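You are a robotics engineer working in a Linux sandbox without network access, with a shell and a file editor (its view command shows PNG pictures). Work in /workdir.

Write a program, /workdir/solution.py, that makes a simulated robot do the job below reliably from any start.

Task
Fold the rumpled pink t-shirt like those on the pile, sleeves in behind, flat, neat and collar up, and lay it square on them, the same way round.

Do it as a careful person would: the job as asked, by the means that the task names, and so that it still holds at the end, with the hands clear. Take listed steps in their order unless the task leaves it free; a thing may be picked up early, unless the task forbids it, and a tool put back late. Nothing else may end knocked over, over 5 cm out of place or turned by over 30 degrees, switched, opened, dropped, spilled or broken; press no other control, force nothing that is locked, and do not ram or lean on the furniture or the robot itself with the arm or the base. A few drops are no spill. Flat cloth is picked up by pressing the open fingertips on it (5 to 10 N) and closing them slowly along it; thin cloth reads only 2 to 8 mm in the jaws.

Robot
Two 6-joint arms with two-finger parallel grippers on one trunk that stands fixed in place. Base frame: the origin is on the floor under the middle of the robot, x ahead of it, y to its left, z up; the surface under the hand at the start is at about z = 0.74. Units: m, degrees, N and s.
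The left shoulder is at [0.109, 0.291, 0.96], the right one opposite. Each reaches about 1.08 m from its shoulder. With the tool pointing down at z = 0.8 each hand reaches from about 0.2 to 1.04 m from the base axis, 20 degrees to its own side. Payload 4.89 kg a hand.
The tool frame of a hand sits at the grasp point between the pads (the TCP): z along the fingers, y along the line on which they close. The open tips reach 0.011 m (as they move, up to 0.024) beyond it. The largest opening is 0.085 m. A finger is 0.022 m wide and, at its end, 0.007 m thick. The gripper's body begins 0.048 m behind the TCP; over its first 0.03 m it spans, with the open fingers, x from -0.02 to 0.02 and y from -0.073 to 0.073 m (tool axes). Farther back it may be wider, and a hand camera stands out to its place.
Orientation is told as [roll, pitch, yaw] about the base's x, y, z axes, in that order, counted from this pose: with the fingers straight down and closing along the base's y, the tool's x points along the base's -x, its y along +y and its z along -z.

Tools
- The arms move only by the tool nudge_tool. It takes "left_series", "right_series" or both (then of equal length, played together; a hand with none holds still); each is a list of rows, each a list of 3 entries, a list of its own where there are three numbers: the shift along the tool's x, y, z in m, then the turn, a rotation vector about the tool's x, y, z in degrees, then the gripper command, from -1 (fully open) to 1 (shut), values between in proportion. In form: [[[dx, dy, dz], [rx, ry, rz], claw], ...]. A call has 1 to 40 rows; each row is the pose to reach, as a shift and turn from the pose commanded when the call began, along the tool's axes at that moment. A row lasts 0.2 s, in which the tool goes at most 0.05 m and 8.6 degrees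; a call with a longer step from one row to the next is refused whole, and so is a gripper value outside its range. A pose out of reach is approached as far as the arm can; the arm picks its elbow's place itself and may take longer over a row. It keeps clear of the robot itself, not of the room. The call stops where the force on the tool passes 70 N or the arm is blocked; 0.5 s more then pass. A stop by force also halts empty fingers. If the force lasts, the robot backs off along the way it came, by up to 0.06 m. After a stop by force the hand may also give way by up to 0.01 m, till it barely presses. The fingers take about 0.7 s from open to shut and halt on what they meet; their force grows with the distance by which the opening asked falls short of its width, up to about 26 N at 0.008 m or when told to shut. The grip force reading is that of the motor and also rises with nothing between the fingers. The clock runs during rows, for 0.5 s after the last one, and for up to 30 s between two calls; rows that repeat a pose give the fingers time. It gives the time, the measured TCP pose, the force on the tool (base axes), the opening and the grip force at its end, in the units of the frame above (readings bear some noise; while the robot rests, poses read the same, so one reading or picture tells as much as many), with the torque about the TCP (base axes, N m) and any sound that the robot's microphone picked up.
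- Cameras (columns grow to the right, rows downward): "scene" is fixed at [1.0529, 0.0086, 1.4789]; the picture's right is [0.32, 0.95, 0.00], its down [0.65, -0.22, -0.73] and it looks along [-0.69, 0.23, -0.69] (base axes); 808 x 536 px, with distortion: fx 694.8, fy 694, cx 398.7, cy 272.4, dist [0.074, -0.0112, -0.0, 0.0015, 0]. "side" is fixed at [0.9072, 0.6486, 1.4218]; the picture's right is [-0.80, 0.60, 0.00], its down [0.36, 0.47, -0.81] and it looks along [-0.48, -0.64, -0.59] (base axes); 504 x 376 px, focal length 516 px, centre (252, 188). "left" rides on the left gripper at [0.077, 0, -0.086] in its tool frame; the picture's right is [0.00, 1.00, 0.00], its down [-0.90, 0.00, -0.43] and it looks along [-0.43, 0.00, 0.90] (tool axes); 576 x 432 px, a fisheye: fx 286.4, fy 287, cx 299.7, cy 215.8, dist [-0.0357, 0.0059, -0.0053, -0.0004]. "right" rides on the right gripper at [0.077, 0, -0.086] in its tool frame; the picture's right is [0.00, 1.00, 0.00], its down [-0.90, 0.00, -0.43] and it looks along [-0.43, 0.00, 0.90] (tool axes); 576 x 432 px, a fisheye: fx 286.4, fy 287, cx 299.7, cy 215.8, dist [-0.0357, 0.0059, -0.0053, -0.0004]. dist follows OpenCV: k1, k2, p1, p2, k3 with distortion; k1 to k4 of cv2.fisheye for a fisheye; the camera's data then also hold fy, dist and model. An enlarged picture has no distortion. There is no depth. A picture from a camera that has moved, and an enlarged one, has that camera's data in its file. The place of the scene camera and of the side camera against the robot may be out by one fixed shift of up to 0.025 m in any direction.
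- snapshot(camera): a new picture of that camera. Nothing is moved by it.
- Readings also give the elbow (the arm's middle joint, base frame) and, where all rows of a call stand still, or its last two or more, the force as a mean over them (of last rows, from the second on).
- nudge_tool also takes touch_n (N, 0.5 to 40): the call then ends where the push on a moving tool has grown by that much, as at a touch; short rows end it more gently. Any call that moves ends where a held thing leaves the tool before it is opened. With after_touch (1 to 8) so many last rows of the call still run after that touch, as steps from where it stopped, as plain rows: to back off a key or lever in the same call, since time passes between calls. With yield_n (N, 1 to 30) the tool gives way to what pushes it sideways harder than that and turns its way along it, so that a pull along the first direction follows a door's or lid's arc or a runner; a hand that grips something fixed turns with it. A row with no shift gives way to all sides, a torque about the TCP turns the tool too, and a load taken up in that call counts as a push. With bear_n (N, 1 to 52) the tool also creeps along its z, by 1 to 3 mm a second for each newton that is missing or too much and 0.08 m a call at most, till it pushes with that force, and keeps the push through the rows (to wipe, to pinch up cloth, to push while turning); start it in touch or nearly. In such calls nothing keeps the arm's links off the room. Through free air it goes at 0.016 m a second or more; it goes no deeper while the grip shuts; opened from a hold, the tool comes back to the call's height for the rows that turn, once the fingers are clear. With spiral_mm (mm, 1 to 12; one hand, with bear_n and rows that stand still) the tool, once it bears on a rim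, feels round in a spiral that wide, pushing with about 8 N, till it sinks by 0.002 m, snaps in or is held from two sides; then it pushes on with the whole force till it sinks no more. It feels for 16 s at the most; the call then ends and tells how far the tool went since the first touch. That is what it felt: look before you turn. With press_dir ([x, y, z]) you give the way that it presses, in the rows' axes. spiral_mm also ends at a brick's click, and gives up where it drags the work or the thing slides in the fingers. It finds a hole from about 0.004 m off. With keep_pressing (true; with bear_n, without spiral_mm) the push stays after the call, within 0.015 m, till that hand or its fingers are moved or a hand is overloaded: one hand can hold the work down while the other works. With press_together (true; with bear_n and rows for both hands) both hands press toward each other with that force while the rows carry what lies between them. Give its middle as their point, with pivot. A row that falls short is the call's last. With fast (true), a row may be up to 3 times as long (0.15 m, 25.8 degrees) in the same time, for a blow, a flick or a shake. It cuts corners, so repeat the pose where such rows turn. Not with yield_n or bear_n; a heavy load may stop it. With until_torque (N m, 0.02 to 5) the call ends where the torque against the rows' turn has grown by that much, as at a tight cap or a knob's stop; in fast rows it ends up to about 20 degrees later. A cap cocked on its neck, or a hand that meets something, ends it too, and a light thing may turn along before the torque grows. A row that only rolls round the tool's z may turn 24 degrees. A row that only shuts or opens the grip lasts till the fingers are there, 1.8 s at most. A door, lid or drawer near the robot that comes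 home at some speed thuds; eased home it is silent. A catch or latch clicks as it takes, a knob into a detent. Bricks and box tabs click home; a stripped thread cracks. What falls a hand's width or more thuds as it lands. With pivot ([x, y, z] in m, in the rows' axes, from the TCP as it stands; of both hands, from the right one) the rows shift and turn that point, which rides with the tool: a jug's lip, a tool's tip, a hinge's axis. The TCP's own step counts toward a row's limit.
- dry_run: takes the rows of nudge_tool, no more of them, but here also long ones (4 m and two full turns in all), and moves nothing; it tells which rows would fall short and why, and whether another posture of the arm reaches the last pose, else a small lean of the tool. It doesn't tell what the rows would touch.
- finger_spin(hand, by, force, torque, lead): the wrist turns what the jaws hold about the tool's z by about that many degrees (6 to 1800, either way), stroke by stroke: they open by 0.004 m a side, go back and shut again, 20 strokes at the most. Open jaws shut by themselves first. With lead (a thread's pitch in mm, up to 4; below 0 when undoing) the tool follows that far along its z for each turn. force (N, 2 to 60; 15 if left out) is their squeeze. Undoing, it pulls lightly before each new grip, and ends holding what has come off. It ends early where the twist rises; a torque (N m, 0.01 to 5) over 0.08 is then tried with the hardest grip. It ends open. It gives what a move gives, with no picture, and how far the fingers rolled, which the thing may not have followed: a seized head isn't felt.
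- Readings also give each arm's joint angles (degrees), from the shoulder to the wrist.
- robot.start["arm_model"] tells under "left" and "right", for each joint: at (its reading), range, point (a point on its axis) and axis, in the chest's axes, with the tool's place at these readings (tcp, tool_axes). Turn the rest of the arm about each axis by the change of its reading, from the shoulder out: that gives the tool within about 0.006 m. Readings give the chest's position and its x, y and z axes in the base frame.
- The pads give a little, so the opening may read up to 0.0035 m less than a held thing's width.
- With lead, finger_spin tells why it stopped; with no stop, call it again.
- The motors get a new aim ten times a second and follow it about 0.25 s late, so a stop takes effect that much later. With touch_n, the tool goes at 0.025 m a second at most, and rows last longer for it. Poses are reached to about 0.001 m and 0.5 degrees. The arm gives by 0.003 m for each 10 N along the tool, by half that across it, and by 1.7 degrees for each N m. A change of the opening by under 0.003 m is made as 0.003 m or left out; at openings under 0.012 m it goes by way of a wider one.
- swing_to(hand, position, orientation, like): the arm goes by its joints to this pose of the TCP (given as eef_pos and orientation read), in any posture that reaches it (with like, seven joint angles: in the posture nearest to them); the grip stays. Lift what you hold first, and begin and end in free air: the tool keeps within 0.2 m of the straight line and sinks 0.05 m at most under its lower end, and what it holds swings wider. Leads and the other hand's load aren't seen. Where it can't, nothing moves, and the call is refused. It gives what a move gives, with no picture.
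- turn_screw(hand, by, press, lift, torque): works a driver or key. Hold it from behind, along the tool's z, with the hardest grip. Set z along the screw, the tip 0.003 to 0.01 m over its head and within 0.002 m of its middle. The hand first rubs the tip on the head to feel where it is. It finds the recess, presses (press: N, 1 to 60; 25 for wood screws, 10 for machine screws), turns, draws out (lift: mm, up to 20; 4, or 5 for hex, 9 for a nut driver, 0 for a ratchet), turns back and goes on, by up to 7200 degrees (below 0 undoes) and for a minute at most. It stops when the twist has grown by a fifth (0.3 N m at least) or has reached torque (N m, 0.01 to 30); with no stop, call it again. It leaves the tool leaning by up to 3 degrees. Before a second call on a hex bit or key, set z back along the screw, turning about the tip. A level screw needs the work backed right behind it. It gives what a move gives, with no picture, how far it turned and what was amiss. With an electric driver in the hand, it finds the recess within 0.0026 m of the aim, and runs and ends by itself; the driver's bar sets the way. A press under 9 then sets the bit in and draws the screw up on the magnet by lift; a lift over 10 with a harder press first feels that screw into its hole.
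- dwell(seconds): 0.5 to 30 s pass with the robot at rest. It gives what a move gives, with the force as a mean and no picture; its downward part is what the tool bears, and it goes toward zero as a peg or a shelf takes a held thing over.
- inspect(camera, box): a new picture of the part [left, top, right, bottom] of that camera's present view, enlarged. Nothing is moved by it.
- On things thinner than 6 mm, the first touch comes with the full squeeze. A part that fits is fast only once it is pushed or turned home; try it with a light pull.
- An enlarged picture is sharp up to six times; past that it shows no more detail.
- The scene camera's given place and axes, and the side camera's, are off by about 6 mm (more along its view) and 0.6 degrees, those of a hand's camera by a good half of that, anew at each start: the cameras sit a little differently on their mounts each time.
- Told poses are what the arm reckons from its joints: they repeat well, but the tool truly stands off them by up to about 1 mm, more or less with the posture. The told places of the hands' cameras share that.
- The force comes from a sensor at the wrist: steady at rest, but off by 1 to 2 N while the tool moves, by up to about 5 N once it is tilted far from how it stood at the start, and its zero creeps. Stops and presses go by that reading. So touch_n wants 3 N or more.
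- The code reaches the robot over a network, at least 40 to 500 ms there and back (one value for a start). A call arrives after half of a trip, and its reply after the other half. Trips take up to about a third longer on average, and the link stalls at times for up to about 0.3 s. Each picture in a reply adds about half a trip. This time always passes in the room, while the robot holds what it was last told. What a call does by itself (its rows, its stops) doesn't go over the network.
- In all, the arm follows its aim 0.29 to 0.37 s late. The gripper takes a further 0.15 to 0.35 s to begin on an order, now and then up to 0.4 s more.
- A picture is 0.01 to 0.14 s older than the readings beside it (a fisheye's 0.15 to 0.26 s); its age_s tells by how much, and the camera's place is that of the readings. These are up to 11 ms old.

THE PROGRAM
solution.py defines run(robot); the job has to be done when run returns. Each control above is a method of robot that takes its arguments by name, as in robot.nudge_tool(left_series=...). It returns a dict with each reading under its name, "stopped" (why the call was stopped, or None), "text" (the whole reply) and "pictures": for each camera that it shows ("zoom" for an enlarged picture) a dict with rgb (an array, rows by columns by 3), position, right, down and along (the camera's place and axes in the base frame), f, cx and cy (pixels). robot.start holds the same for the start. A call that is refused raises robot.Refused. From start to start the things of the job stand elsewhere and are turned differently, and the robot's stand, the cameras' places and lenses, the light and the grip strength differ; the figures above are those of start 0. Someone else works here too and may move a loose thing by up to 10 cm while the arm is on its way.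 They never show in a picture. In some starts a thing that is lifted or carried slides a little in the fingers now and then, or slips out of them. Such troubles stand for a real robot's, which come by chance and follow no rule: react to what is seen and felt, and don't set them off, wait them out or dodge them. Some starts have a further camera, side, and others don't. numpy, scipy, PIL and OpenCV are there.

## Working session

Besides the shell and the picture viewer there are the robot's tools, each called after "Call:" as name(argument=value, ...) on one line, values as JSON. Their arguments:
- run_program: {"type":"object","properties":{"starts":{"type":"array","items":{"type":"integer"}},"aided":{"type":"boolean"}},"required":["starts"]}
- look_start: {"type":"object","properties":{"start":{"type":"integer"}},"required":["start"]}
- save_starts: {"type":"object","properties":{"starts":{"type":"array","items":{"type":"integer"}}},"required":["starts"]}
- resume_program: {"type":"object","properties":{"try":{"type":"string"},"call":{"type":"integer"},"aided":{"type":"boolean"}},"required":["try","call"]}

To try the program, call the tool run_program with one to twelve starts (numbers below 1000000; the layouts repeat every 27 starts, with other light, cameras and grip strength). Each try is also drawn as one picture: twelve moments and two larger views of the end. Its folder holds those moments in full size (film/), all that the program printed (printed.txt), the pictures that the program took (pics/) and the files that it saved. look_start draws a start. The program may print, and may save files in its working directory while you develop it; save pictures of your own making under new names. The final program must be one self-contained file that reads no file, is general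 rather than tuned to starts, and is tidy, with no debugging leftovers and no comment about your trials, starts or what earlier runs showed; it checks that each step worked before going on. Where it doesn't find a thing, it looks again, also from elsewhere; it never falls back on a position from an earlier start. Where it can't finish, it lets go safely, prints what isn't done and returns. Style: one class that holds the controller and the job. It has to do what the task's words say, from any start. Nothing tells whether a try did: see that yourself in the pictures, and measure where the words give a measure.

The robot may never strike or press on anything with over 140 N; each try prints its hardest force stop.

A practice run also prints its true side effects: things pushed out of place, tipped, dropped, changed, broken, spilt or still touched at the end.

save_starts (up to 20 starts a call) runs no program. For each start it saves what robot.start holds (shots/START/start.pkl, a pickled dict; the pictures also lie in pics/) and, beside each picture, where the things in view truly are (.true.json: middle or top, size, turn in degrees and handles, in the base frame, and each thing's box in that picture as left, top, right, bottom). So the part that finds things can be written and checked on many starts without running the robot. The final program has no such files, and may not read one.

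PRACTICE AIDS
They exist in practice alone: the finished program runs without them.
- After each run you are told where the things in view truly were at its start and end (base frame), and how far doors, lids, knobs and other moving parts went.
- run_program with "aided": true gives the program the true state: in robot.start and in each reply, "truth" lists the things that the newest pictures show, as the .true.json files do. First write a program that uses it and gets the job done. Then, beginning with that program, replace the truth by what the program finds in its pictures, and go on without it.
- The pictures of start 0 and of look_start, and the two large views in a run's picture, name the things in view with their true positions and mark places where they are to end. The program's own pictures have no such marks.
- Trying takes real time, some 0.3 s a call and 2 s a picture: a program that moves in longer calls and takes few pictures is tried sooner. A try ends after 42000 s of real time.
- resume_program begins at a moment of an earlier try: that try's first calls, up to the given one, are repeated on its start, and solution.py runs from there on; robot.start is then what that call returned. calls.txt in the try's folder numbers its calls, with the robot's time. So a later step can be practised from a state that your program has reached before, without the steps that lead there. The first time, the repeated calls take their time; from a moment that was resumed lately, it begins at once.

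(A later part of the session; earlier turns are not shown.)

```bash
cd /workdir; cat dev/m/a.py
```

```text
"""Spreads a rumpled t-shirt, folds it and lays it on the pile of folded ones.

The shirt is strung out from hand to hand until it is held by two corners, then lifted by its shoulders and
by its hem until it lies flat, face down, with its collar toward the robot. Both sides are folded in, the hem
is folded up to the collar, and the packet is turned over onto the pile with both hands.

Work is done in the table's frame: u runs away from the robot, v to the left, both from the near right corner.
Points and directions on the table are complex numbers u + iv. The pose of a hand is a row of seven numbers:
u and v of the middle of its fingertips, their height over the table, yaw, pitch, roll and the opening.
"""
from contextlib import suppress
from itertools import product
from types import SimpleNamespace

import cv2
import numpy as np
from scipy import linalg, ndimage
from scipy.spatial.transform import Rotation

LEFT, RIGHT = BOTH = (0, 1)
NAMES = ("left", "right")
SIDE = (1, -1)
DOWN = np.diag([-1.0, 1.0, -1.0])
CAMERA = np.array([0.077, 0.0, -0.086])
OPEN = 0.085
TIME_LIMIT = 600.0

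# How far each number of a pose may give way to keep the arms in reach and clear of things.
FREE = np.array([0.05, 0.05, 0.05, 40, 25, 25])
AIMED = np.array([0.02, 0.02, 0.01, 5, 3, 5])
HELD = np.array([0.002, 0.002, 0.001, 25, 20, 20])
PINCH = np.array([0.0003, 0.0003, 0.0001, 18, 20, 5])
FIXED = np.array([0.0001, 0.0001, 0.00005, 0.1, 0.1, 0.1])

# Half of the shirt's pattern: across from its middle (real), up from its hem (imaginary).
HEM, ARMPIT, CUFF, TIP = 0.152 + 0j, 0.152 + 0.252j, 0.196 + 0.236j, 0.243 + 0.314j
SHOULDER, COLLAR, NECK = 0.145 + 0.380j, 0.054 + 0.428j, 0.415j
MIDDLE, PRINT = 0.22j, 0.25j
FOLDED_WIDTH, FOLDED_LENGTH = 0.186, 0.226


def along(angle):
    return np.exp(1j * np.radians(angle))


def bearing(z):
    return np.degrees(np.angle(z))


def unit(z):
    return z / max(abs(z), 1e-9)


def dot(a, b):
    return np.real(a * np.conj(b))


def wrap(angle, period=360.0):
    return (angle + period / 2) % period - period / 2


def plane(p):
    return p[..., 0] + 1j * p[..., 1]


def raised(z, height):
    return np.stack(np.broadcast_arrays(np.real(z), np.imag(z), height), -1)


def mirrored(z, side):
    return side * np.real(z) + 1j * np.imag(z)


def extreme(points, direction):
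    return points[np.argmax(dot(points, direction))]


def resample(ring, count):
    ring = np.r_[ring, ring[:1]]
    run = np.r_[0, np.cumsum(abs(np.diff(ring)))]
    return np.interp(np.linspace(0, run[-1], count, endpoint=False), run, ring)


# ---- The arms

def tip_length(opening):
    """How far the fingertips stand out beyond the TCP."""
    return 0.011 + 0.057 * (np.sqrt(1 - (opening / 0.114 - 0.1045) ** 2) - 0.766)


def tool_pose(q):
    """TCP position and tool axes of poses."""
    angles = q[..., [3, 5, 4]].reshape(-1, 3) * [1, 1, -1]
    axes = (Rotation.from_euler("ZXY", angles, degrees=True).as_matrix() @ DOWN).reshape(q.shape[:-1] + (3, 3))
    p = q[..., :3] - tip_length(q[..., 6:]) * axes[..., 2]
    p[..., 2] += 0.011 * abs(axes[..., 2, 0]) + (q[..., 6] / 2 + 0.007) * abs(axes[..., 2, 1])
    return p, axes


def arm_model(side, shoulder, q):
    """Balls that fill the arm at these poses (fingers first), their radii, and the room left in its joints."""
    def chain(a, b, count):
        return a[..., None, :] + np.linspace(0, 1, count)[:, None] * (b - a)[..., None, :]

    p, axes = tool_pose(q)
    x, y, z = np.moveaxis(axes, -1, 0)
    wrist = p - 0.242 * z
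    out = plane(wrist - shoulder)
    heading = np.angle(out) + side * np.arcsin(0.134 / np.maximum(abs(out), 0.135))
    ahead, across = raised(np.exp(1j * heading), 0.0), raised(1j * np.exp(1j * heading), 0.0)
    link = np.cross(z, across)
    bend = np.linalg.norm(link, axis=-1)
    link /= bend[..., None] + 1e-9
    outer = wrist - 0.1 * link
    inner = outer + 0.134 * side * across
    span = np.linalg.norm(inner - shoulder, axis=-1, keepdims=True)
    line = (inner - shoulder) / span
    part = (span ** 2 + 0.425 ** 2 - 0.392 ** 2) / (2 * span)
    elbow = shoulder + part * line + np.sqrt(np.maximum(0.425 ** 2 - part ** 2, 1e-4)) * np.cross(line, across)
    twist = np.degrees(heading) - q[..., 3]
    twist += wrap(np.degrees(np.arctan2((y * link).sum(-1), -(x * link).sum(-1))) - twist)
    half, inward = q[..., 6:] / 2, -side * across
    tips, knuckles = p + (tip_length(2 * half) - 0.012) * z, p - 0.058 * z
    parts = [(tips - half * y, tips + half * y, 2, 0.012),
             (p - 0.015 * z - (half + 0.012) * y, p - 0.015 * z + (half + 0.012) * y, 2, 0.016),
             (knuckles - (0.04 + half / 4) * y, knuckles + (0.04 + half / 4) * y, 2, 0.022),
             (p + 0.079 * x - 0.098 * z, p + 0.045 * x - 0.115 * z, 2, 0.024),
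             (p - 0.09 * z, wrist - 0.04 * z, 6, 0.042),
             (wrist - 0.05 * link, outer - 0.04 * link, 3, 0.042),
             (outer - 0.045 * inward, inner - 0.03 * inward, 4, 0.042),
             (0.87 * inner + 0.13 * elbow, 0.13 * inner + 0.87 * elbow, 7, 0.043),
             (elbow - 0.02 * inward, elbow + 0.16 * inward, 3, 0.062),
             (shoulder + 0.138 * inward, 0.15 * shoulder + 0.85 * elbow + 0.138 * inward, 6, 0.056)]
    balls = np.concatenate([chain(a, b, count) for a, b, count, _ in parts], -2)
    radii = np.concatenate([np.full(count, radius) for _, _, count, radius in parts])
    joints = [0.812 - span[..., 0], span[..., 0] - 0.16, ((inner - shoulder) * ahead).sum(-1) - 0.04,
              0.002 * (170 - abs(twist)), 0.1 * (bend - 0.35)]
    return balls, radii, joints


def least(gaps):
    """A smooth minimum over the last axis."""
    low = gaps.min(-1)
    return low - 0.002 * np.log(np.exp(np.maximum((low[..., None] - gaps) / 0.002, -20)).sum(-1))


def gap_between(a, a_radii, b, b_radii):
    squares = (a * a).sum(-1)[..., None] + (b * b).sum(-1)[..., None, :] - 2 * a @ np.swapaxes(b, -1, -2)
    return least((np.sqrt(np.maximum(squares, 1e-9)) - b_radii).min(-1) - a_radii)


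def gap_to_box(balls, radii, low, high, height):
    beyond = np.maximum(raised(low, -1.0) - balls, balls - raised(high, height))
    return least(np.linalg.norm(np.maximum(beyond, 0), axis=-1) + np.minimum(beyond.max(-1), 0) - radii)


# ---- Pictures

def make_grid(low, high, cell):
    u, v = np.mgrid[low.real:high.real:cell, low.imag:high.imag:cell]
    return SimpleNamespace(low=low, cell=cell, at=u + 1j * v)


def fill(grid, polygon):
    z = (polygon - grid.low) * 16 / grid.cell
    mask = np.zeros(grid.at.shape, "u1")
    return cv2.fillPoly(mask, [np.round(np.c_[z.imag, z.real]).astype("i4")], 1, shift=4) > 0


def lookup(grid, field, z):
    i = np.clip(((z.real - grid.low.real) / grid.cell + 0.5).astype("i4"), 0, field.shape[0] - 1)
    j = np.clip(((z.imag - grid.low.imag) / grid.cell + 0.5).astype("i4"), 0, field.shape[1] - 1)
    return field[i, j]


def outline(grid, mask):
    ring = max(cv2.findContours(mask.astype("u1"), cv2.RETR_EXTERNAL, cv2.CHAIN_APPROX_NONE)[0], key=len)
    return grid.at[ring[:, 0, 1], ring[:, 0, 0]]


def hull(points):
    return plane(cv2.convexHull(np.c_[points.real, points.imag].astype("f4"))[:, 0].astype(float))


def outside(grid, mask):
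    return (ndimage.distance_transform_edt(~mask) * grid.cell).astype("f4")


def morph(mask, operation, radius):
    disc = cv2.getStructuringElement(cv2.MORPH_ELLIPSE, (2 * radius + 1, 2 * radius + 1))
    return cv2.morphologyEx(mask.astype("u1"), operation, disc) > 0


def opened(mask, radius):
    return morph(mask, cv2.MORPH_OPEN, radius)


def grown(mask, radius):
    return morph(mask, cv2.MORPH_DILATE, radius)


def shrunk(mask, radius):
    return morph(mask, cv2.MORPH_ERODE, radius)


def solid(mask, radius):
    return ndimage.binary_fill_holes(opened(morph(mask, cv2.MORPH_CLOSE, radius), radius))


def blobs(mask, smallest):
    """The connected parts of a mask, largest first."""
    labels, _ = ndimage.label(mask)
    sizes = np.bincount(labels.ravel())[1:]
    return [labels == i + 1 for i in np.argsort(-sizes) if sizes[i] >= smallest]


def best_shift(fixed, moved, most):
    """The shift, in cells, that lays one picture best on another."""
    score = cv2.matchTemplate(np.pad(fixed.astype("f4"), most), moved.astype("f4"), cv2.TM_CCORR)
    shifts = plane(np.moveaxis(np.indices(score.shape), 0, -1) - most)
    return shifts.flat[np.argmax(score - 2 * abs(shifts))]


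def top_view(pic, points, height):
    """What the fisheye picture shows at these points of a level plane; black where it shows nothing."""
    ray = raised(points, height) - pic["position"]
    off = ray @ pic["right"] + 1j * (ray @ pic["down"])
    angle = np.arctan2(abs(off), ray @ pic["along"])
    off *= angle * np.polyval([*pic["dist"][::-1], 1.0], angle ** 2) / np.maximum(abs(off), 1e-9)
    cols = np.where(angle < 1.0, pic["cx"] + pic["f"] * off.real, -9.0)
    rows = pic["cy"] + pic["fy"] * off.imag
    return cv2.remap(pic["rgb"], cols.astype("f4"), rows.astype("f4"), cv2.INTER_LINEAR)


def colours(pic, points, height):
    """Masks of the table's blue, the shirts' pink and their print's white."""
    r, g, b = np.moveaxis(cv2.GaussianBlur(top_view(pic, points, height).astype("f4"), (0, 0), 0.7), -1, 0)
    blue = (b - r > 0.05 * b + 2) & (g > r) & (b > 60) & (r > 0.35 * b)
    vivid = (r - g > 0.22 * r) | ((r > 200) & (r - g > 12) & (b > g - 8))
    pink = vivid & (r > 70) & (g > 0.3 * r) & (b > 0.86 * g) & (r > b)
    white = (np.minimum(np.minimum(r, g), b) > 185) & (b > g - 22) & ~blue & ~pink
    return np.array([blue, pink, white])


def rim_at(view, point):
    """The point of the shirt's outline nearest to a point, and the outward direction there."""
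    edge = view.ring[np.argmin(abs(view.ring - point))]
    return edge, unit(edge - view.cloth[abs(view.cloth - edge) < 0.025].mean())


def corner_at(view, point, outward):
    """The corner of the shirt's outline near a point."""
    edge, _ = rim_at(view, point)
    return rim_at(view, extreme(view.ring[abs(view.ring - edge) < 0.035], outward))


# ---- The shirt's pattern
# A lay tells how the pattern lies on the table: u, v, turn, then a normal's angle and an offset for each fold.

def whole(*half):
    return np.r_[half, mirrored(np.array(half), -1)[::-1]]


def make_pattern():
    grid = make_grid(-0.6 - 0.4j, 0.6 + 0.8j, 0.003)
    off_cloth = outside(grid, fill(grid, whole(HEM, ARMPIT, CUFF, TIP, SHOULDER, COLLAR, NECK)))
    from_armhole = abs(mirrored(grid.at, np.sign(grid.at.real)) - (ARMPIT + SHOULDER) / 2)
    body = resample(whole(HEM, ARMPIT, SHOULDER, COLLAR, NECK), 70)
    sleeves = whole(*resample(np.array([ARMPIT, CUFF, TIP, SHOULDER]), 14)[1:-4])
    weights = np.r_[np.ones(len(body)), np.full(len(sleeves), 0.35)]
    return SimpleNamespace(grid=grid, off_cloth=off_cloth, rim=np.r_[body, sleeves],
                           weights=(weights / weights.sum()).astype("f4"),
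                           off_reach=np.minimum(off_cloth, 0.008 + np.maximum(from_armhole - 0.125, 0)).astype("f4"))


PATTERN = make_pattern()


def creases(lays):
    return [(np.exp(1j * lays[:, k:k + 1]).astype("c8"), lays[:, k + 1:k + 2].astype("f4"))
            for k in range(3, lays.shape[1], 2)]


def laid(lays, points):
    """Where points of the pattern lie on the table."""
    z = (np.asarray(points) - MIDDLE).astype("c8")[None]
    for normal, offset in creases(lays):
        z = z - 2 * normal * np.maximum(dot(z, normal) - offset, 0)
    return z * np.exp(1j * lays[:, 2:3]).astype("c8") + plane(lays).astype("c8")[:, None]


def layers(lays, points):
    """The points of the pattern at points of the table, layer by layer, each with how far it is beyond a fold."""
    z = (points.astype("c8") - plane(lays).astype("c8")[:, None]) * np.exp(-1j * lays[:, 2:3]).astype("c8")
    found = [(z, np.float32(0))]
    for normal, offset in creases(lays)[::-1]:
        unfolded = []
        for z, beyond in found:
            over = dot(z, normal) - offset
            unfolded += [(z, np.maximum(beyond, over)), (z - 2 * normal * over, np.maximum(beyond, over))]
        found = unfolded
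    return [(z + np.complex64(MIDDLE), beyond) for z, beyond in found]


def fit_pattern(view, folds):
    """The misfit and the lay with so many folds that explains the shirt's outline best."""
    def misfit(lays):
        over = np.minimum(lookup(view.grid, off_shirt, laid(lays, PATTERN.rim)), 0.05)
        bare = [np.maximum(lookup(PATTERN.grid, PATTERN.off_reach, z), beyond) for z, beyond in layers(lays, rim)]
        return np.sqrt(over ** 2 @ PATTERN.weights + 2 * (np.minimum(np.min(bare, 0), 0.05) ** 2).mean(1))

    off_shirt, rim = outside(view.grid, view.mask), resample(view.ring, 90)
    rng = np.random.default_rng(folds)
    lays = rng.random(((600, 6000, 14000)[folds], 3 + 2 * folds)) * ([0, 0, 2 * np.pi] + [2 * np.pi, 0.2] * folds)
    z = laid(lays, PATTERN.rim)
    for axis, part in enumerate((np.real, np.imag)):
        lays[:, axis] = (part(rim).max() + part(rim).min() - part(z).max(1) - part(z).min(1)) / 2
    cost = misfit(lays)
    scale = np.array([0.01, 0.01, 0.07] + [0.1, 0.012] * folds)
    for count, rounds, tries, step in ((288, 8, 10, 1.3), (48, 10, 24, 0.7), (12, 14, 40, 0.3)):
        best = np.argsort(cost)[:count]
        lays, cost = lays[best], cost[best]
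        for _ in range(rounds):
            nudge = rng.normal(size=(count, tries, len(scale))) * rng.uniform(0.1, 1, (count, tries, 1))
            near = np.concatenate([lays[:, None], lays[:, None] + step * scale * nudge], 1)
            costs = misfit(near.reshape(-1, len(scale))).reshape(count, -1)
            lays, cost = near[np.arange(count), costs.argmin(1)], costs.min(1)
    return cost.min(), lays[[cost.argmin()]]


def find_handle(view, lay, side, start, end, ideal):
    """The best place to take one half of the shirt along an edge of its pattern."""
    inward = unit(1j * (end - start))
    inward *= np.sign(dot(inward, MIDDLE - start))
    found = []
    for point in np.linspace(start, end, 16):
        spot, inner, nearer = laid(lay, mirrored(point + np.array([0, 0.01 * inward, 0.01 * inward - 0.02]), side))[0]
        edge, out = corner_at(view, spot, rim_at(view, spot)[1]) if point == HEM else rim_at(view, spot)
        foreign = 0.0
        for z, beyond in layers(lay, edge - 0.012 * out + 0.015 * np.array([0, 1, -1, 1j, -1j])):
            there = (lookup(PATTERN.grid, PATTERN.off_cloth, z) < 0.004) & (beyond < 0.004)
            foreign = max(foreign, np.max(abs(z - mirrored(point, side)) * there))
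        off = abs(edge - spot) - (0.025 if point == HEM else 0.012)
        cost = abs(point.real - ideal) + 3 * max(0, off) + 3 * max(0, foreign - 0.06)
        cost += min((edge - 0.01 * out).real, (edge - 0.01 * out).imag) < 0
        found.append(SimpleNamespace(cost=cost, point=mirrored(point, side), edge=edge, out=out,
                                     inward=unit(nearer - inner)))
    return min(found, key=lambda handle: handle.cost)


def flat_frame(view, lay):
    """Origin and across direction of the pattern of a shirt that lies open, and its worst flaw (1 is tolerable)."""
    across = np.exp(1j * lay[0, 2])
    origin = plane(lay)[0] - MIDDLE * across
    ring = (view.ring - origin) / across
    top = ring[(ring.imag > 0.34) & (abs(ring.real) < 0.12)]
    if len(top) < 20:
        return origin, across, np.inf
    profile = np.array([NECK, NECK + 0.03, COLLAR, SHOULDER, TIP])
    shifts = np.arange(-0.03, 0.03, 0.001)
    rise = top.imag - np.interp(abs(top.real - shifts[:, None]), profile.real, profile.imag)
    best = np.argmin(rise.std(1))
    neck = NECK + shifts[best] + 1j * rise[best].mean()
    hem = (extreme(ring, 1 - 1j) + extreme(ring, -1 - 1j)) / 2
    origin, across = origin + neck * across, across * unit(neck - hem) / 1j
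    origin -= NECK * across
    flaws = [rise[best].std() / 0.007, abs(abs(neck - hem) - NECK.imag + 0.004) / 0.022]
    for side in SIDE:
        half = mirrored((view.ring - origin) / across, side)
        seam = half[(half.real > 0.06) & (abs(half.imag - 0.13) < 0.07)]
        sleeve = half[abs(half.imag - 0.29) < 0.07]
        flaws += [abs(seam.real - HEM.real).max(initial=0) / 0.017, abs(extreme(half, 1 - 1j) - HEM) / 0.028,
                  abs(half - SHOULDER).min() / 0.015, (0.21 - sleeve.real.max(initial=0)) / 0.03]
    note("   flaws", np.round(flaws, 2).tolist())  #dev
    return origin, across, max(flaws)
```

```bash
cd /workdir; cat dev/m/b.py
```

```text
class ShirtFolder:
    """Controls the robot and does the job. A step that fails raises RuntimeError."""

    def __init__(self, robot):
        self.robot, self.state = robot, robot.start
        self.origin, self.axes = np.array([0.0, 0.0, 0.74]), np.eye(3)
        self.level = np.zeros(2)
        self.opening = [OPEN, OPEN]
        self.grid = make_grid(-0.08 - 0.08j, 0.78 + 0.86j, 0.002)
        self.neighbours, self.pile, self.pile_top = [], None, 0.042
        self.near = self.mid = self.centre = self.span = 0.0
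        self.bare = None

    # ---- Readings

    def local(self, point):
        return (np.asarray(point, float) - self.origin) @ self.axes

    @property
    def forward(self):
        return plane(self.axes[0])

    def shoulder(self, hand):
        return self.local(np.add(self.state["chest position"], [0.06, 0.42 * SIDE[hand], 0.0]))

    def heading(self, hand, point):
        """The yaw at which the hand's last joint is in the middle of its range."""
        out = point - plane(self.shoulder(hand))
        return bearing(out) + SIDE[hand] * np.degrees(np.arcsin(0.134 / max(abs(out), 0.135)))

    def pose(self, hand):
        turn = Rotation.from_euler("xyz", self.state[NAMES[hand] + "_orientation"], degrees=True).as_matrix()
        yaw, roll, pitch = Rotation.from_matrix(self.axes.T @ turn).as_euler("ZXY", degrees=True)
        joints = self.state[NAMES[hand] + "_joint angles"]
        wound = bearing(self.forward) + SIDE[hand] * (joints[6] - joints[0])
        q = np.array([0, 0, 0, wound + wrap(yaw - wound), -pitch, roll, self.opening[hand]])
        q[:3] = self.local(self.state[NAMES[hand] + "_eef_pos"]) - tool_pose(q)[0] - [0, 0, self.level[hand]]
        return q

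    def place(self, hand):
        return plane(self.pose(hand))

    def holds(self, hand):
        return self.opening[hand] == 0 and self.state[NAMES[hand] + "_grip_width"] > 0.0008

    def picture(self, hand):
        pic = self.robot.snapshot(camera=NAMES[hand])["pictures"][NAMES[hand]]
        return dict(pic, position=self.local(pic["position"]),
                    **{axis: np.asarray(pic[axis]) @ self.axes for axis in ("right", "down", "along")})

    # ---- Moving

    def room(self, poses):
        """Everything that has to stay positive for these poses of both hands, in metres."""
        gaps, arms = [], []
        for hand in BOTH:
            balls, radii, joints = arm_model(SIDE[hand], self.shoulder(hand), poses[..., hand, :])
            body, lower = balls[..., 4:21, :], balls[..., :21, :]
            gaps += joints + [
                least(body[..., 2] - radii[4:21]) - 0.008,
                least(dot(plane(lower) - plane(self.shoulder(hand)), self.forward) - radii[:21]) - 0.07,
                gap_between(balls[..., :14, :], radii[:14], balls[..., -6:, :], radii[-6:]) - 0.035,
                gap_between(balls[..., :8, :], radii[:8], balls[..., 17:28, :], radii[17:28]) - 0.005]
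            gaps += [gap_to_box(lower, radii[:21], *box) for box in self.neighbours]
            if self.pile is not None:
                corners = extreme(self.pile, -1).real + 1j * self.span, self.pile.real.max() + 1j * self.pile.imag.max()
                gaps.append(gap_to_box(body, radii[4:21], *corners, self.pile_top + 0.005))
            arms += [balls, radii]
        return np.stack(gaps + [gap_between(*arms) - 0.006], -1)

    def relax(self, wish, give, tie=0.0):
        """The poses nearest to the wished ones that leave room, and what each costs; tie smooths a path."""
        def poses(shifts):
            q = np.repeat(wish[:, None], shifts.shape[1], 1)
            q[..., :6] += shifts.reshape(count, -1, 2, 6) * give[:, None]
            return q

        def strain(shifts):
            q = poses(shifts)
            return 6 * np.logaddexp(0, -np.concatenate([self.room(q), q[..., 2] - lowest], -1) / 0.003)

        count = len(wish)
        lowest = np.minimum(wish[:, None, :, 2], 0.08) - 0.015
        steps = np.eye(count) - np.eye(count, k=-1)
        chain = np.eye(count) + tie * steps.T @ steps
        curved = (500 * np.radians(give) ** 2 * [0, 0, 0, 0.3, 1, 1]).reshape(count, 12)
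        shift = np.zeros((count, 12))
        cost = (strain(shift[:, None])[:, 0] ** 2).sum(-1)
        for _ in range(40 if cost.max() > 0.02 else 0):
            probes = strain(shift[:, None] + 0.005 * np.eye(13, 12, -1))
            slopes = (probes[:, 1:] - probes[:, :1]) / 0.005
            stiffness = np.kron(chain, np.eye(12)) + linalg.block_diag(*(slopes @ np.swapaxes(slopes, 1, 2)))
            stiffness += np.diag((curved * probes[:, 0].max(-1, keepdims=True)).ravel())
            pull = chain @ shift + (slopes @ probes[:, 0, :, None])[..., 0]
            step = np.linalg.solve(stiffness, -pull.ravel()).reshape(count, 1, 12)
            trials = shift[:, None] + np.array([0, 0.1, 0.4, 1, 2.5])[:, None] * step
            costs = (strain(trials) ** 2).sum(-1) + (trials * np.tensordot(chain, trials, 1)).sum(-1)
            best = np.arange(count), costs.sum(0).argmin() if tie else costs.argmin(1)
            before, shift, cost = cost, trials[best], costs[best]
            if (abs(before - cost) < 0.01 + 0.003 * abs(cost)).all():
                break
        return poses(shift[:, None])[:, 0], cost

    def waypoint(self, last, at=None, height=None, yaw=None, lean=None, opening=None, pose=None, **_):
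        """The pose that follows `last`; lean is the way the fingers point, as long as their angle from upright."""
        q = np.array(last if pose is None else pose, float)
        tilt = complex(q[4], q[5]) * along(q[3]) if lean is None else lean
        if at is not None:
            q[:2] = at.real, at.imag
        for k, value in ((2, height), (3, yaw), (6, opening)):
            q[k] = q[k] if value is None else value
        tilt *= along(-q[3])
        q[4:6] = tilt.real, tilt.imag
        return q

    def resting_give(self, hand):
        return FREE if self.opening[hand] > 0 and self.pose(hand)[2] > 0.06 else FIXED

    def plan(self, ways, speed):
        """Poses of both hands, row by row, that lead through the waypoints."""
        path = [np.array([self.pose(hand) for hand in BOTH])]
        gives = [np.array([ways[hand][0].get("give", HELD) if hand in ways else self.resting_give(hand)
                           for hand in BOTH])]
        turn_rate = 20.0 if speed > 0.24 else 8.0
        for k in range(max(map(len, ways.values()))):
            start, goal, give, rows = path[-1], path[-1].copy(), gives[-1].copy(), 1
            for hand, way in ways.items():
                if k < len(way):
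                    goal[hand] = self.waypoint(start[hand], **way[k])
                    give[hand] = way[k].get("give", give[hand])
                    change = goal[hand] - start[hand]
                    rows = max(rows, way[k].get("rows", 1), np.linalg.norm(change[:3]) / (0.2 * speed),
                               np.linalg.norm(change[3:6]) / turn_rate)
            rows = int(np.ceil(rows - 1e-6))
            path += list(np.linspace(start, goal, rows + 1)[1:])
            gives += list(np.geomspace(gives[-1], give, rows + 1)[1:])
        eased, _ = self.relax(np.array(path[1:]), np.array(gives[1:]), tie=4.0)
        self.debug_plan(np.array(path[1:]), eased)  #dev
        if self.room(eased).min() < min(-0.008, self.room(path[0]).min() - 0.002):
            raise RuntimeError("the arms find no clear way")
        rows = [path[0]]
        for goal in eased:
            (p, axes), (p_next, axes_next) = tool_pose(rows[-1]), tool_pose(goal)
            turn = np.degrees(Rotation.from_matrix(np.swapaxes(axes, 1, 2) @ axes_next).magnitude().max())
            shift = np.linalg.norm(p_next - p, axis=1).max()
            parts = max(1, shift / (0.14 if speed > 0.24 else 0.047), turn / (24.0 if speed > 0.24 else 8.2))
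            rows += list(np.linspace(rows[-1], goal, int(np.ceil(parts)) + 1)[1:])
        return np.array(rows[1:])

    def move(self, ways, speed=0.3, keep=(), touch=None):
        """Takes hands through their waypoints, checking that those in `keep` go on holding the shirt.

        With touch, the move ends at that force, and the result tells whether it did.
        """
        rows, setbacks = self.plan(ways, speed), 0
        options = {"touch_n": touch} if touch else {"fast": True} if speed > 0.24 else {}
        while len(rows):
            part, series = rows[:40], {}
            for hand in BOTH:
                (p, axes), (goals, turns) = tool_pose(self.pose(hand)), tool_pose(part[:, hand])
                shifts, turns = (goals - p) @ axes, Rotation.from_matrix(axes.T @ turns).as_rotvec(degrees=True)
                claws = np.clip(1 - 2 * part[:, hand, 6] / OPEN, -1, 1)
                if hand in ways or abs(shifts).max() > 0.002 or abs(turns).max() > 1:
                    series[NAMES[hand] + "_series"] = list(map(list, zip(shifts.tolist(), turns.tolist(), claws.tolist())))
            try:
                self.state = self.robot.nudge_tool(**series, **options)
            except self.robot.Refused as refusal:
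                raise RuntimeError(f"a move was refused: {refusal}") from refusal
            now = np.array([self.pose(hand) for hand in BOTH])
            now[:, 6] = [self.state[name + "_grip_width"] for name in NAMES]
            off = np.linalg.norm((part - now)[..., :6] * [1, 1, 1, 0.002, 0.002, 0.002], axis=-1).max(1)
            through = touch or off[-1] < 0.02 and not self.state["stopped"]
            done = len(part) if through else np.argmin(off + 0.2 * abs(part - now)[..., 6].max(1))
            now[:, 6] = self.opening = part[min(done, len(part) - 1), :, 6].tolist()
            self.debug_move(part)  #dev
            if not all(map(self.holds, keep)):
                raise RuntimeError("the shirt slipped out of a hand")
            if touch:
                return bool(self.state["stopped"])
            setbacks += done < len(part)
            if setbacks > 1 or off.min() > 0.06:
                raise RuntimeError("an arm did not get through: " + (self.state["stopped"] or "it fell short"))
            rows = rows[done:]
            if len(rows):
                rows = np.concatenate([np.linspace(now, rows[0], 3, endpoint=False)[1:], rows])
        return False

    def rise(self, hand, height=0.09):
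        return dict(height=max(height, self.pose(hand)[2]), give=np.maximum(HELD, FREE * [0.1, 0.1, 0, 0, 0, 0]))

    def touch_down(self, hand, point, floor):
        """The height at which the fingertips meet what is at this point."""
        grip = SimpleNamespace(at=point, out=1j * along(self.heading(hand, point)), play=60)
        stance, _ = self.stance({hand: grip}, 0.05, floor - 0.025)
        self.move({hand: [dict(pose=stance[hand], height=floor + 0.16, give=FREE),
                          dict(height=floor + 0.03, give=PINCH)]}, 0.4)
        touched = self.move({hand: [dict(height=floor - 0.025, give=FIXED)]}, 0.02, touch=5)
        height = self.pose(hand)[2] + 0.0003 * self.state[NAMES[hand] + "_force"][2]
        self.move({hand: [dict(height=floor + 0.06, give=PINCH), dict(height=floor + 0.2, give=FREE)]}, 0.4)
        if not touched:
            raise RuntimeError("nothing was felt under the fingertips")
        return height

    # ---- Pinching and letting go

    def stance(self, grips, opening, floor=0.0):
        """Poses of both hands for pinches, and what they cost.

        A grip has `at` (between the fingertips) and `out` (the line of closing). It may have `lean`, a liked
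        `yaw`, a `twist` to be made later, and `play`, the angle by which the line of closing may give way.
        """
        choices, give = [], []
        for hand in BOTH:
            if hand not in grips:
                choices.append([(self.pose(hand), 0.0)])
                give.append(self.resting_give(hand))
                continue
            grip = SimpleNamespace(**{"lean": 0j, "twist": 0.0, "play": PINCH[3], **vars(grips[hand])})
            home = self.heading(hand, grip.at)
            liked = getattr(grip, "yaw", home - 40 * SIDE[hand])
            yaws = home + wrap(bearing(grip.out) - 90 - home, 180) + np.array([-180, 0, 180])
            choices.append([(self.waypoint(np.zeros(7), grip.at, floor, yaw, grip.lean, opening),
                             ((yaw - liked) / 90) ** 2 + (max(0, abs(yaw + grip.twist - home) - 140) / 30) ** 2)
                            for yaw in yaws if abs(yaw - home) < 190])
            give.append(np.r_[PINCH[:3], grip.play, PINCH[4:]])
        pairs = list(product(*choices))
        poses, cost = self.relax(np.array([[a[0], b[0]] for a, b in pairs]), np.array([give] * len(pairs)))
        cost = cost + [a[1] + b[1] for a, b in pairs] + 100 * (self.room(poses).min(-1) < -0.004)
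        return poses[cost.argmin()], cost.min()

    def pinch(self, grips, opening=0.045, floor=0.0, hover=0.03, steady=False, keep=()):
        """Presses the open fingertips on the cloth and closes them; steady keeps the inner finger in its place."""
        stance, cost = self.stance(grips, opening, floor)
        note("   stance", np.round(stance, 3).tolist(), round(cost, 1))  #dev
        if cost > 100:
            raise RuntimeError("the place to pinch is out of reach")
        self.move({hand: [self.rise(hand), dict(pose=stance[hand], height=floor + hover + 0.08, give=FREE / 3),
                          dict(pose=stance[hand], height=floor + hover, give=FIXED)] for hand in grips}, 0.55, keep)
        for deeper in (0.0, 0.002):
            ways = {}
            for hand in (hand for hand in grips if not self.holds(hand)):
                line = 1j * along(stance[hand, 3])
                line *= np.sign(dot(line, grips[hand].out))
                start, low = plane(stance[hand]) - 2 * deeper * line, floor - deeper
                ways[hand] = [dict(height=floor + 0.03, give=FIXED), dict(opening=opening)] if deeper else []
                ways[hand] += [dict(at=start, height=low + 0.01, give=FIXED), dict(height=low + 0.002), dict(height=low)]
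                # A slight sideways jog keeps each row to its nominal time while the fingers close.
                ways[hand] += [dict(at=start - steady * line * (1 - share) * opening / 2 + 0.0012j * line * (k % 2 == 0),
                                    opening=share * opening) for k, share in enumerate((1, 0.7, 0.35, 0, 0, 0))]
            self.move(ways, 0.3, keep)
            if all(map(self.holds, grips)):
                return
        raise RuntimeError("the fingers closed on nothing")

    def release(self, sweeps, opening=0.03):
        """Opens the hands, strokes the pinched edge flat along `sweeps` and lifts them."""
        ways = {}
        for hand, sweep in sweeps.items():
            point, height = self.place(hand), self.pose(hand)[2]
            ways[hand] = [dict(opening=opening, give=FIXED), dict(at=point + 0.1 * sweep, give=HELD),
                          dict(at=point + sweep, height=height + 0.004, rows=2),
                          dict(at=point + 1.1 * sweep, height=height + 0.07, give=HELD * [5, 5, 1, 1, 1, 1])]
        self.move(ways, 0.35)

    # ---- Looking

    def viewpoint(self, hand, target, height, aside):
        """The pose nearest to straight above the target, within reach, from which the hand's camera sees it."""
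        yaw = bearing(self.forward) / 2 - 8 * SIDE[hand]
        for back in np.arange(0.04, 0.6, 0.02):
            q = np.array([0, 0, 0, yaw, np.degrees(np.arctan2(back, height)) - 10, 0, OPEN])
            p, axes = tool_pose(q)
            q[:3] = raised(target + (1j * aside * SIDE[hand] - back) * along(yaw), height) - axes @ CAMERA - p
            if arm_model(SIDE[hand], self.shoulder(hand), q)[2][0] > 0.02:
                break
        return q

    def survey(self):
        """Finds the table, the pile and the heap, from more than one place if need be."""
        for ahead, aside, height in ((0.42, 0.04, 0.52), (0.55, 0.1, 0.58), (0.4, -0.1, 0.58), (0.45, 0.25, 0.58)):
            self.move({hand: [self.rise(hand, 0.33), dict(at=ahead + 1j * (aside + 0.28 * SIDE[hand]), height=height,
                                                          yaw=0, lean=3, opening=OPEN, give=AIMED)]
                       for hand in BOTH}, 0.4)
            if self.read_table([self.picture(hand) for hand in BOTH]):
                return
        raise RuntimeError("the shirt and the pile were not found")

    def read_table(self, pics):
        """Sets the table's frame and the pile's outline from two pictures; tells whether both were seen."""
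        grid = make_grid(0.1 - 0.9j, 1.25 + 0.95j, 0.004)
        tops = blobs(opened(np.any([colours(pic, grid.at, 0.0)[0] for pic in pics], 0), 2), 8000)
        if not tops:
            return False
        table = tops[0]
        within = fill(grid, hull(grid.at[table]))
        blue, pink, white = np.any([colours(pic, grid.at, 0.03) for pic in pics], 0)
        pink &= within & ~blue
        fabric = opened(solid(pink | (white & within & ~blue & grown(opened(pink, 2), 8)), 1), 3)
        for radius in range(8, 20):
            cores = blobs(opened(fabric, radius), 600)[:2]
            if len(cores) == 2:
                break
        else:
            return False
        gaps = [ndimage.distance_transform_edt(~core) for core in cores]
        things = [grid.at[fabric & (gaps[i] < np.minimum(gaps[1 - i], 0.45 * radius))] for i in (0, 1)]
        # The pile is the larger and the squarer of the two.
        bulk = [(len(z) * grid.cell ** 2) ** 2 / np.prod(cv2.minAreaRect(np.c_[z.real, z.imag].astype("f4"))[1])
                for z in things]
        note("bulk", np.round(bulk, 3))  #dev
        if max(bulk) < 0.8 * FOLDED_WIDTH * FOLDED_LENGTH:
            return False
        heap, pile = (things[i] for i in np.argsort(bulk))
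        rim = grid.at[grown(table, 1) & ~table & ~shrunk(within, 3)]
        angle = max(np.arange(0, 90, 0.5), key=lambda a: sum(
            (np.bincount(np.round((dot(rim, along(a + q)) + 2) / grid.cell).astype(int)) ** 2).sum() for q in (0, 90)))
        to_pile = bearing(pile.mean() - heap.mean())
        turn = along(to_pile - 90 + wrap(angle - to_pile, 90))
        top, heap = grid.at[table] / turn, heap.mean() / turn
        corner = complex(np.percentile(top.real[abs(top.imag - heap.imag) < 0.2], 0.1),
                         np.percentile(top.imag[abs(top.real - heap.real) < 0.2], 0.1))
        self.origin = self.origin + raised(corner * turn, 0.0)
        self.axes = Rotation.from_euler("z", np.angle(turn)).as_matrix()
        self.bare = grid.at[shrunk(table & ~pink, 16)] / turn - corner
        self.set_pile(hull(pile / turn - corner))
        middle = pile.mean() / turn - corner
        # Other things stand behind the pile and beyond it.
        self.neighbours = [(middle + 0.14 - 0.08j, middle + 1 + 1j, 0.13), (middle - 0.25 + 0.13j, middle + 1 + 1j, 0.27)]
        note("table", np.round(self.origin, 3), round(bearing(turn), 1), "heap", np.round(heap - corner, 3), "pile", np.round(middle, 3), "span %.3f near %.3f mid %.3f" % (self.span, self.near, self.mid))  #dev
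        return True

    def set_pile(self, ring):
        """Notes where the pile is and chooses the place to work beside it."""
        self.pile, self.span = ring, ring.imag.min()
        robot = plane(self.local([0, 0, 0]))
        widest = max(self.span - 0.26, self.span / 2)
        self.mid = np.clip((robot + 0.85 * self.forward).imag, min(0.26, widest), widest)
        self.near = max(0.012, (0.40 - dot(1j * self.mid - robot, self.forward)) / self.forward.real)
        self.centre = complex(self.near + 0.2, self.mid)

    def feel_table(self):
        for hand in BOTH:
            spots = self.bare[(self.bare.imag < self.span - 0.05) & (self.bare.real > self.near)]
            spots = spots[abs(spots - plane(self.shoulder(hand))) < 0.92]
            if len(spots):
                spot = spots[np.argmin(abs(spots - self.centre - 0.15j * SIDE[hand]))]
                self.level[hand] += self.touch_down(hand, spot, 0.0)
                self.move({hand: [dict(pose=self.viewpoint(hand, self.centre, 0.55, 0.2), give=FREE)]}, 0.6)
        note("level", self.level)  #dev

    def follow_pile(self, pic):
        """Keeps up with the pile, should somebody have moved it."""
        grid = make_grid(self.pile.mean() - 0.3 - 0.3j, self.pile.mean() + 0.3 + 0.3j, 0.005)
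        blue, pink, white = colours(pic, grid.at, 0.03)
        pile = fill(grid, self.pile)
        shift = grid.cell * best_shift(1.0 * (pink | white) - blue, 1.3 * pile - 0.3 * grown(pile, 4), 24)
        if abs(shift) > 0.02 and blue[pile].mean() > 0.04:
            note("   PILE MOVED", shift)  #dev
            self.set_pile(self.pile + shift)

    def see(self, pics, height=0.004):
        """The loose shirt as these pictures show it, or None."""
        grid = self.grid
        hidden = fill(grid, self.pile)
        for pic in pics:
            eye, rise = plane(pic["position"]), pic["position"][2]
            hidden |= fill(grid, eye + (self.pile - eye) * (rise - height) / (rise - 0.05)) & (grid.at.imag > self.span)
        shown = ~grown(hidden, 5)
        seen = [colours(pic, grid.at, height) for pic in pics]
        if len(pics) == 2:
            around = grown((seen[0][1] | seen[1][1]) & shown, 12) & shown
            shift = grid.cell * best_shift(*[(1.0 * pink - blue) * around for blue, pink, _ in seen], 8)
            seen = [colours(pic, grid.at + side * shift / 2, height) for pic, side in zip(pics, SIDE)]
        blue, pink, white = np.any(seen, 0)
        white &= (grid.at.real > 0.012) & (grid.at.imag > 0.012) & ~pink
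        fabric = solid((pink | white) & ~blue, 2)
        parts = blobs(opened(fabric & shown, 3), 600)[:4]
        if not parts:
            self.debug_view(pics, None)  #dev
            return None
        mask = grown(max(parts, key=lambda part: (part & pink).sum()), 3) & fabric
        view = SimpleNamespace(grid=grid, mask=mask, cloth=grid.at[mask], ring=outline(grid, mask),
                               area=mask.sum() * grid.cell ** 2, print=grid.at[opened(white & shrunk(mask, 3), 2)])
        self.debug_view(pics, view)  #dev
        return view

    def look(self):
        """Looks at the shirt from above with both hands, from other places too if it isn't there."""
        for offset in (0, 0.15j, 0.15, -0.1 - 0.1j):
            self.move({hand: [dict(self.rise(hand), opening=OPEN),
                              dict(pose=self.viewpoint(hand, self.centre + offset, 0.55, 0.2), give=AIMED)]
                       for hand in BOTH}, 0.6)
            pics = [self.picture(hand) for hand in BOTH]
            self.follow_pile(pics[LEFT])
            view = self.see(pics)
            if view:
                return view
        raise RuntimeError("the shirt is not in sight")
```

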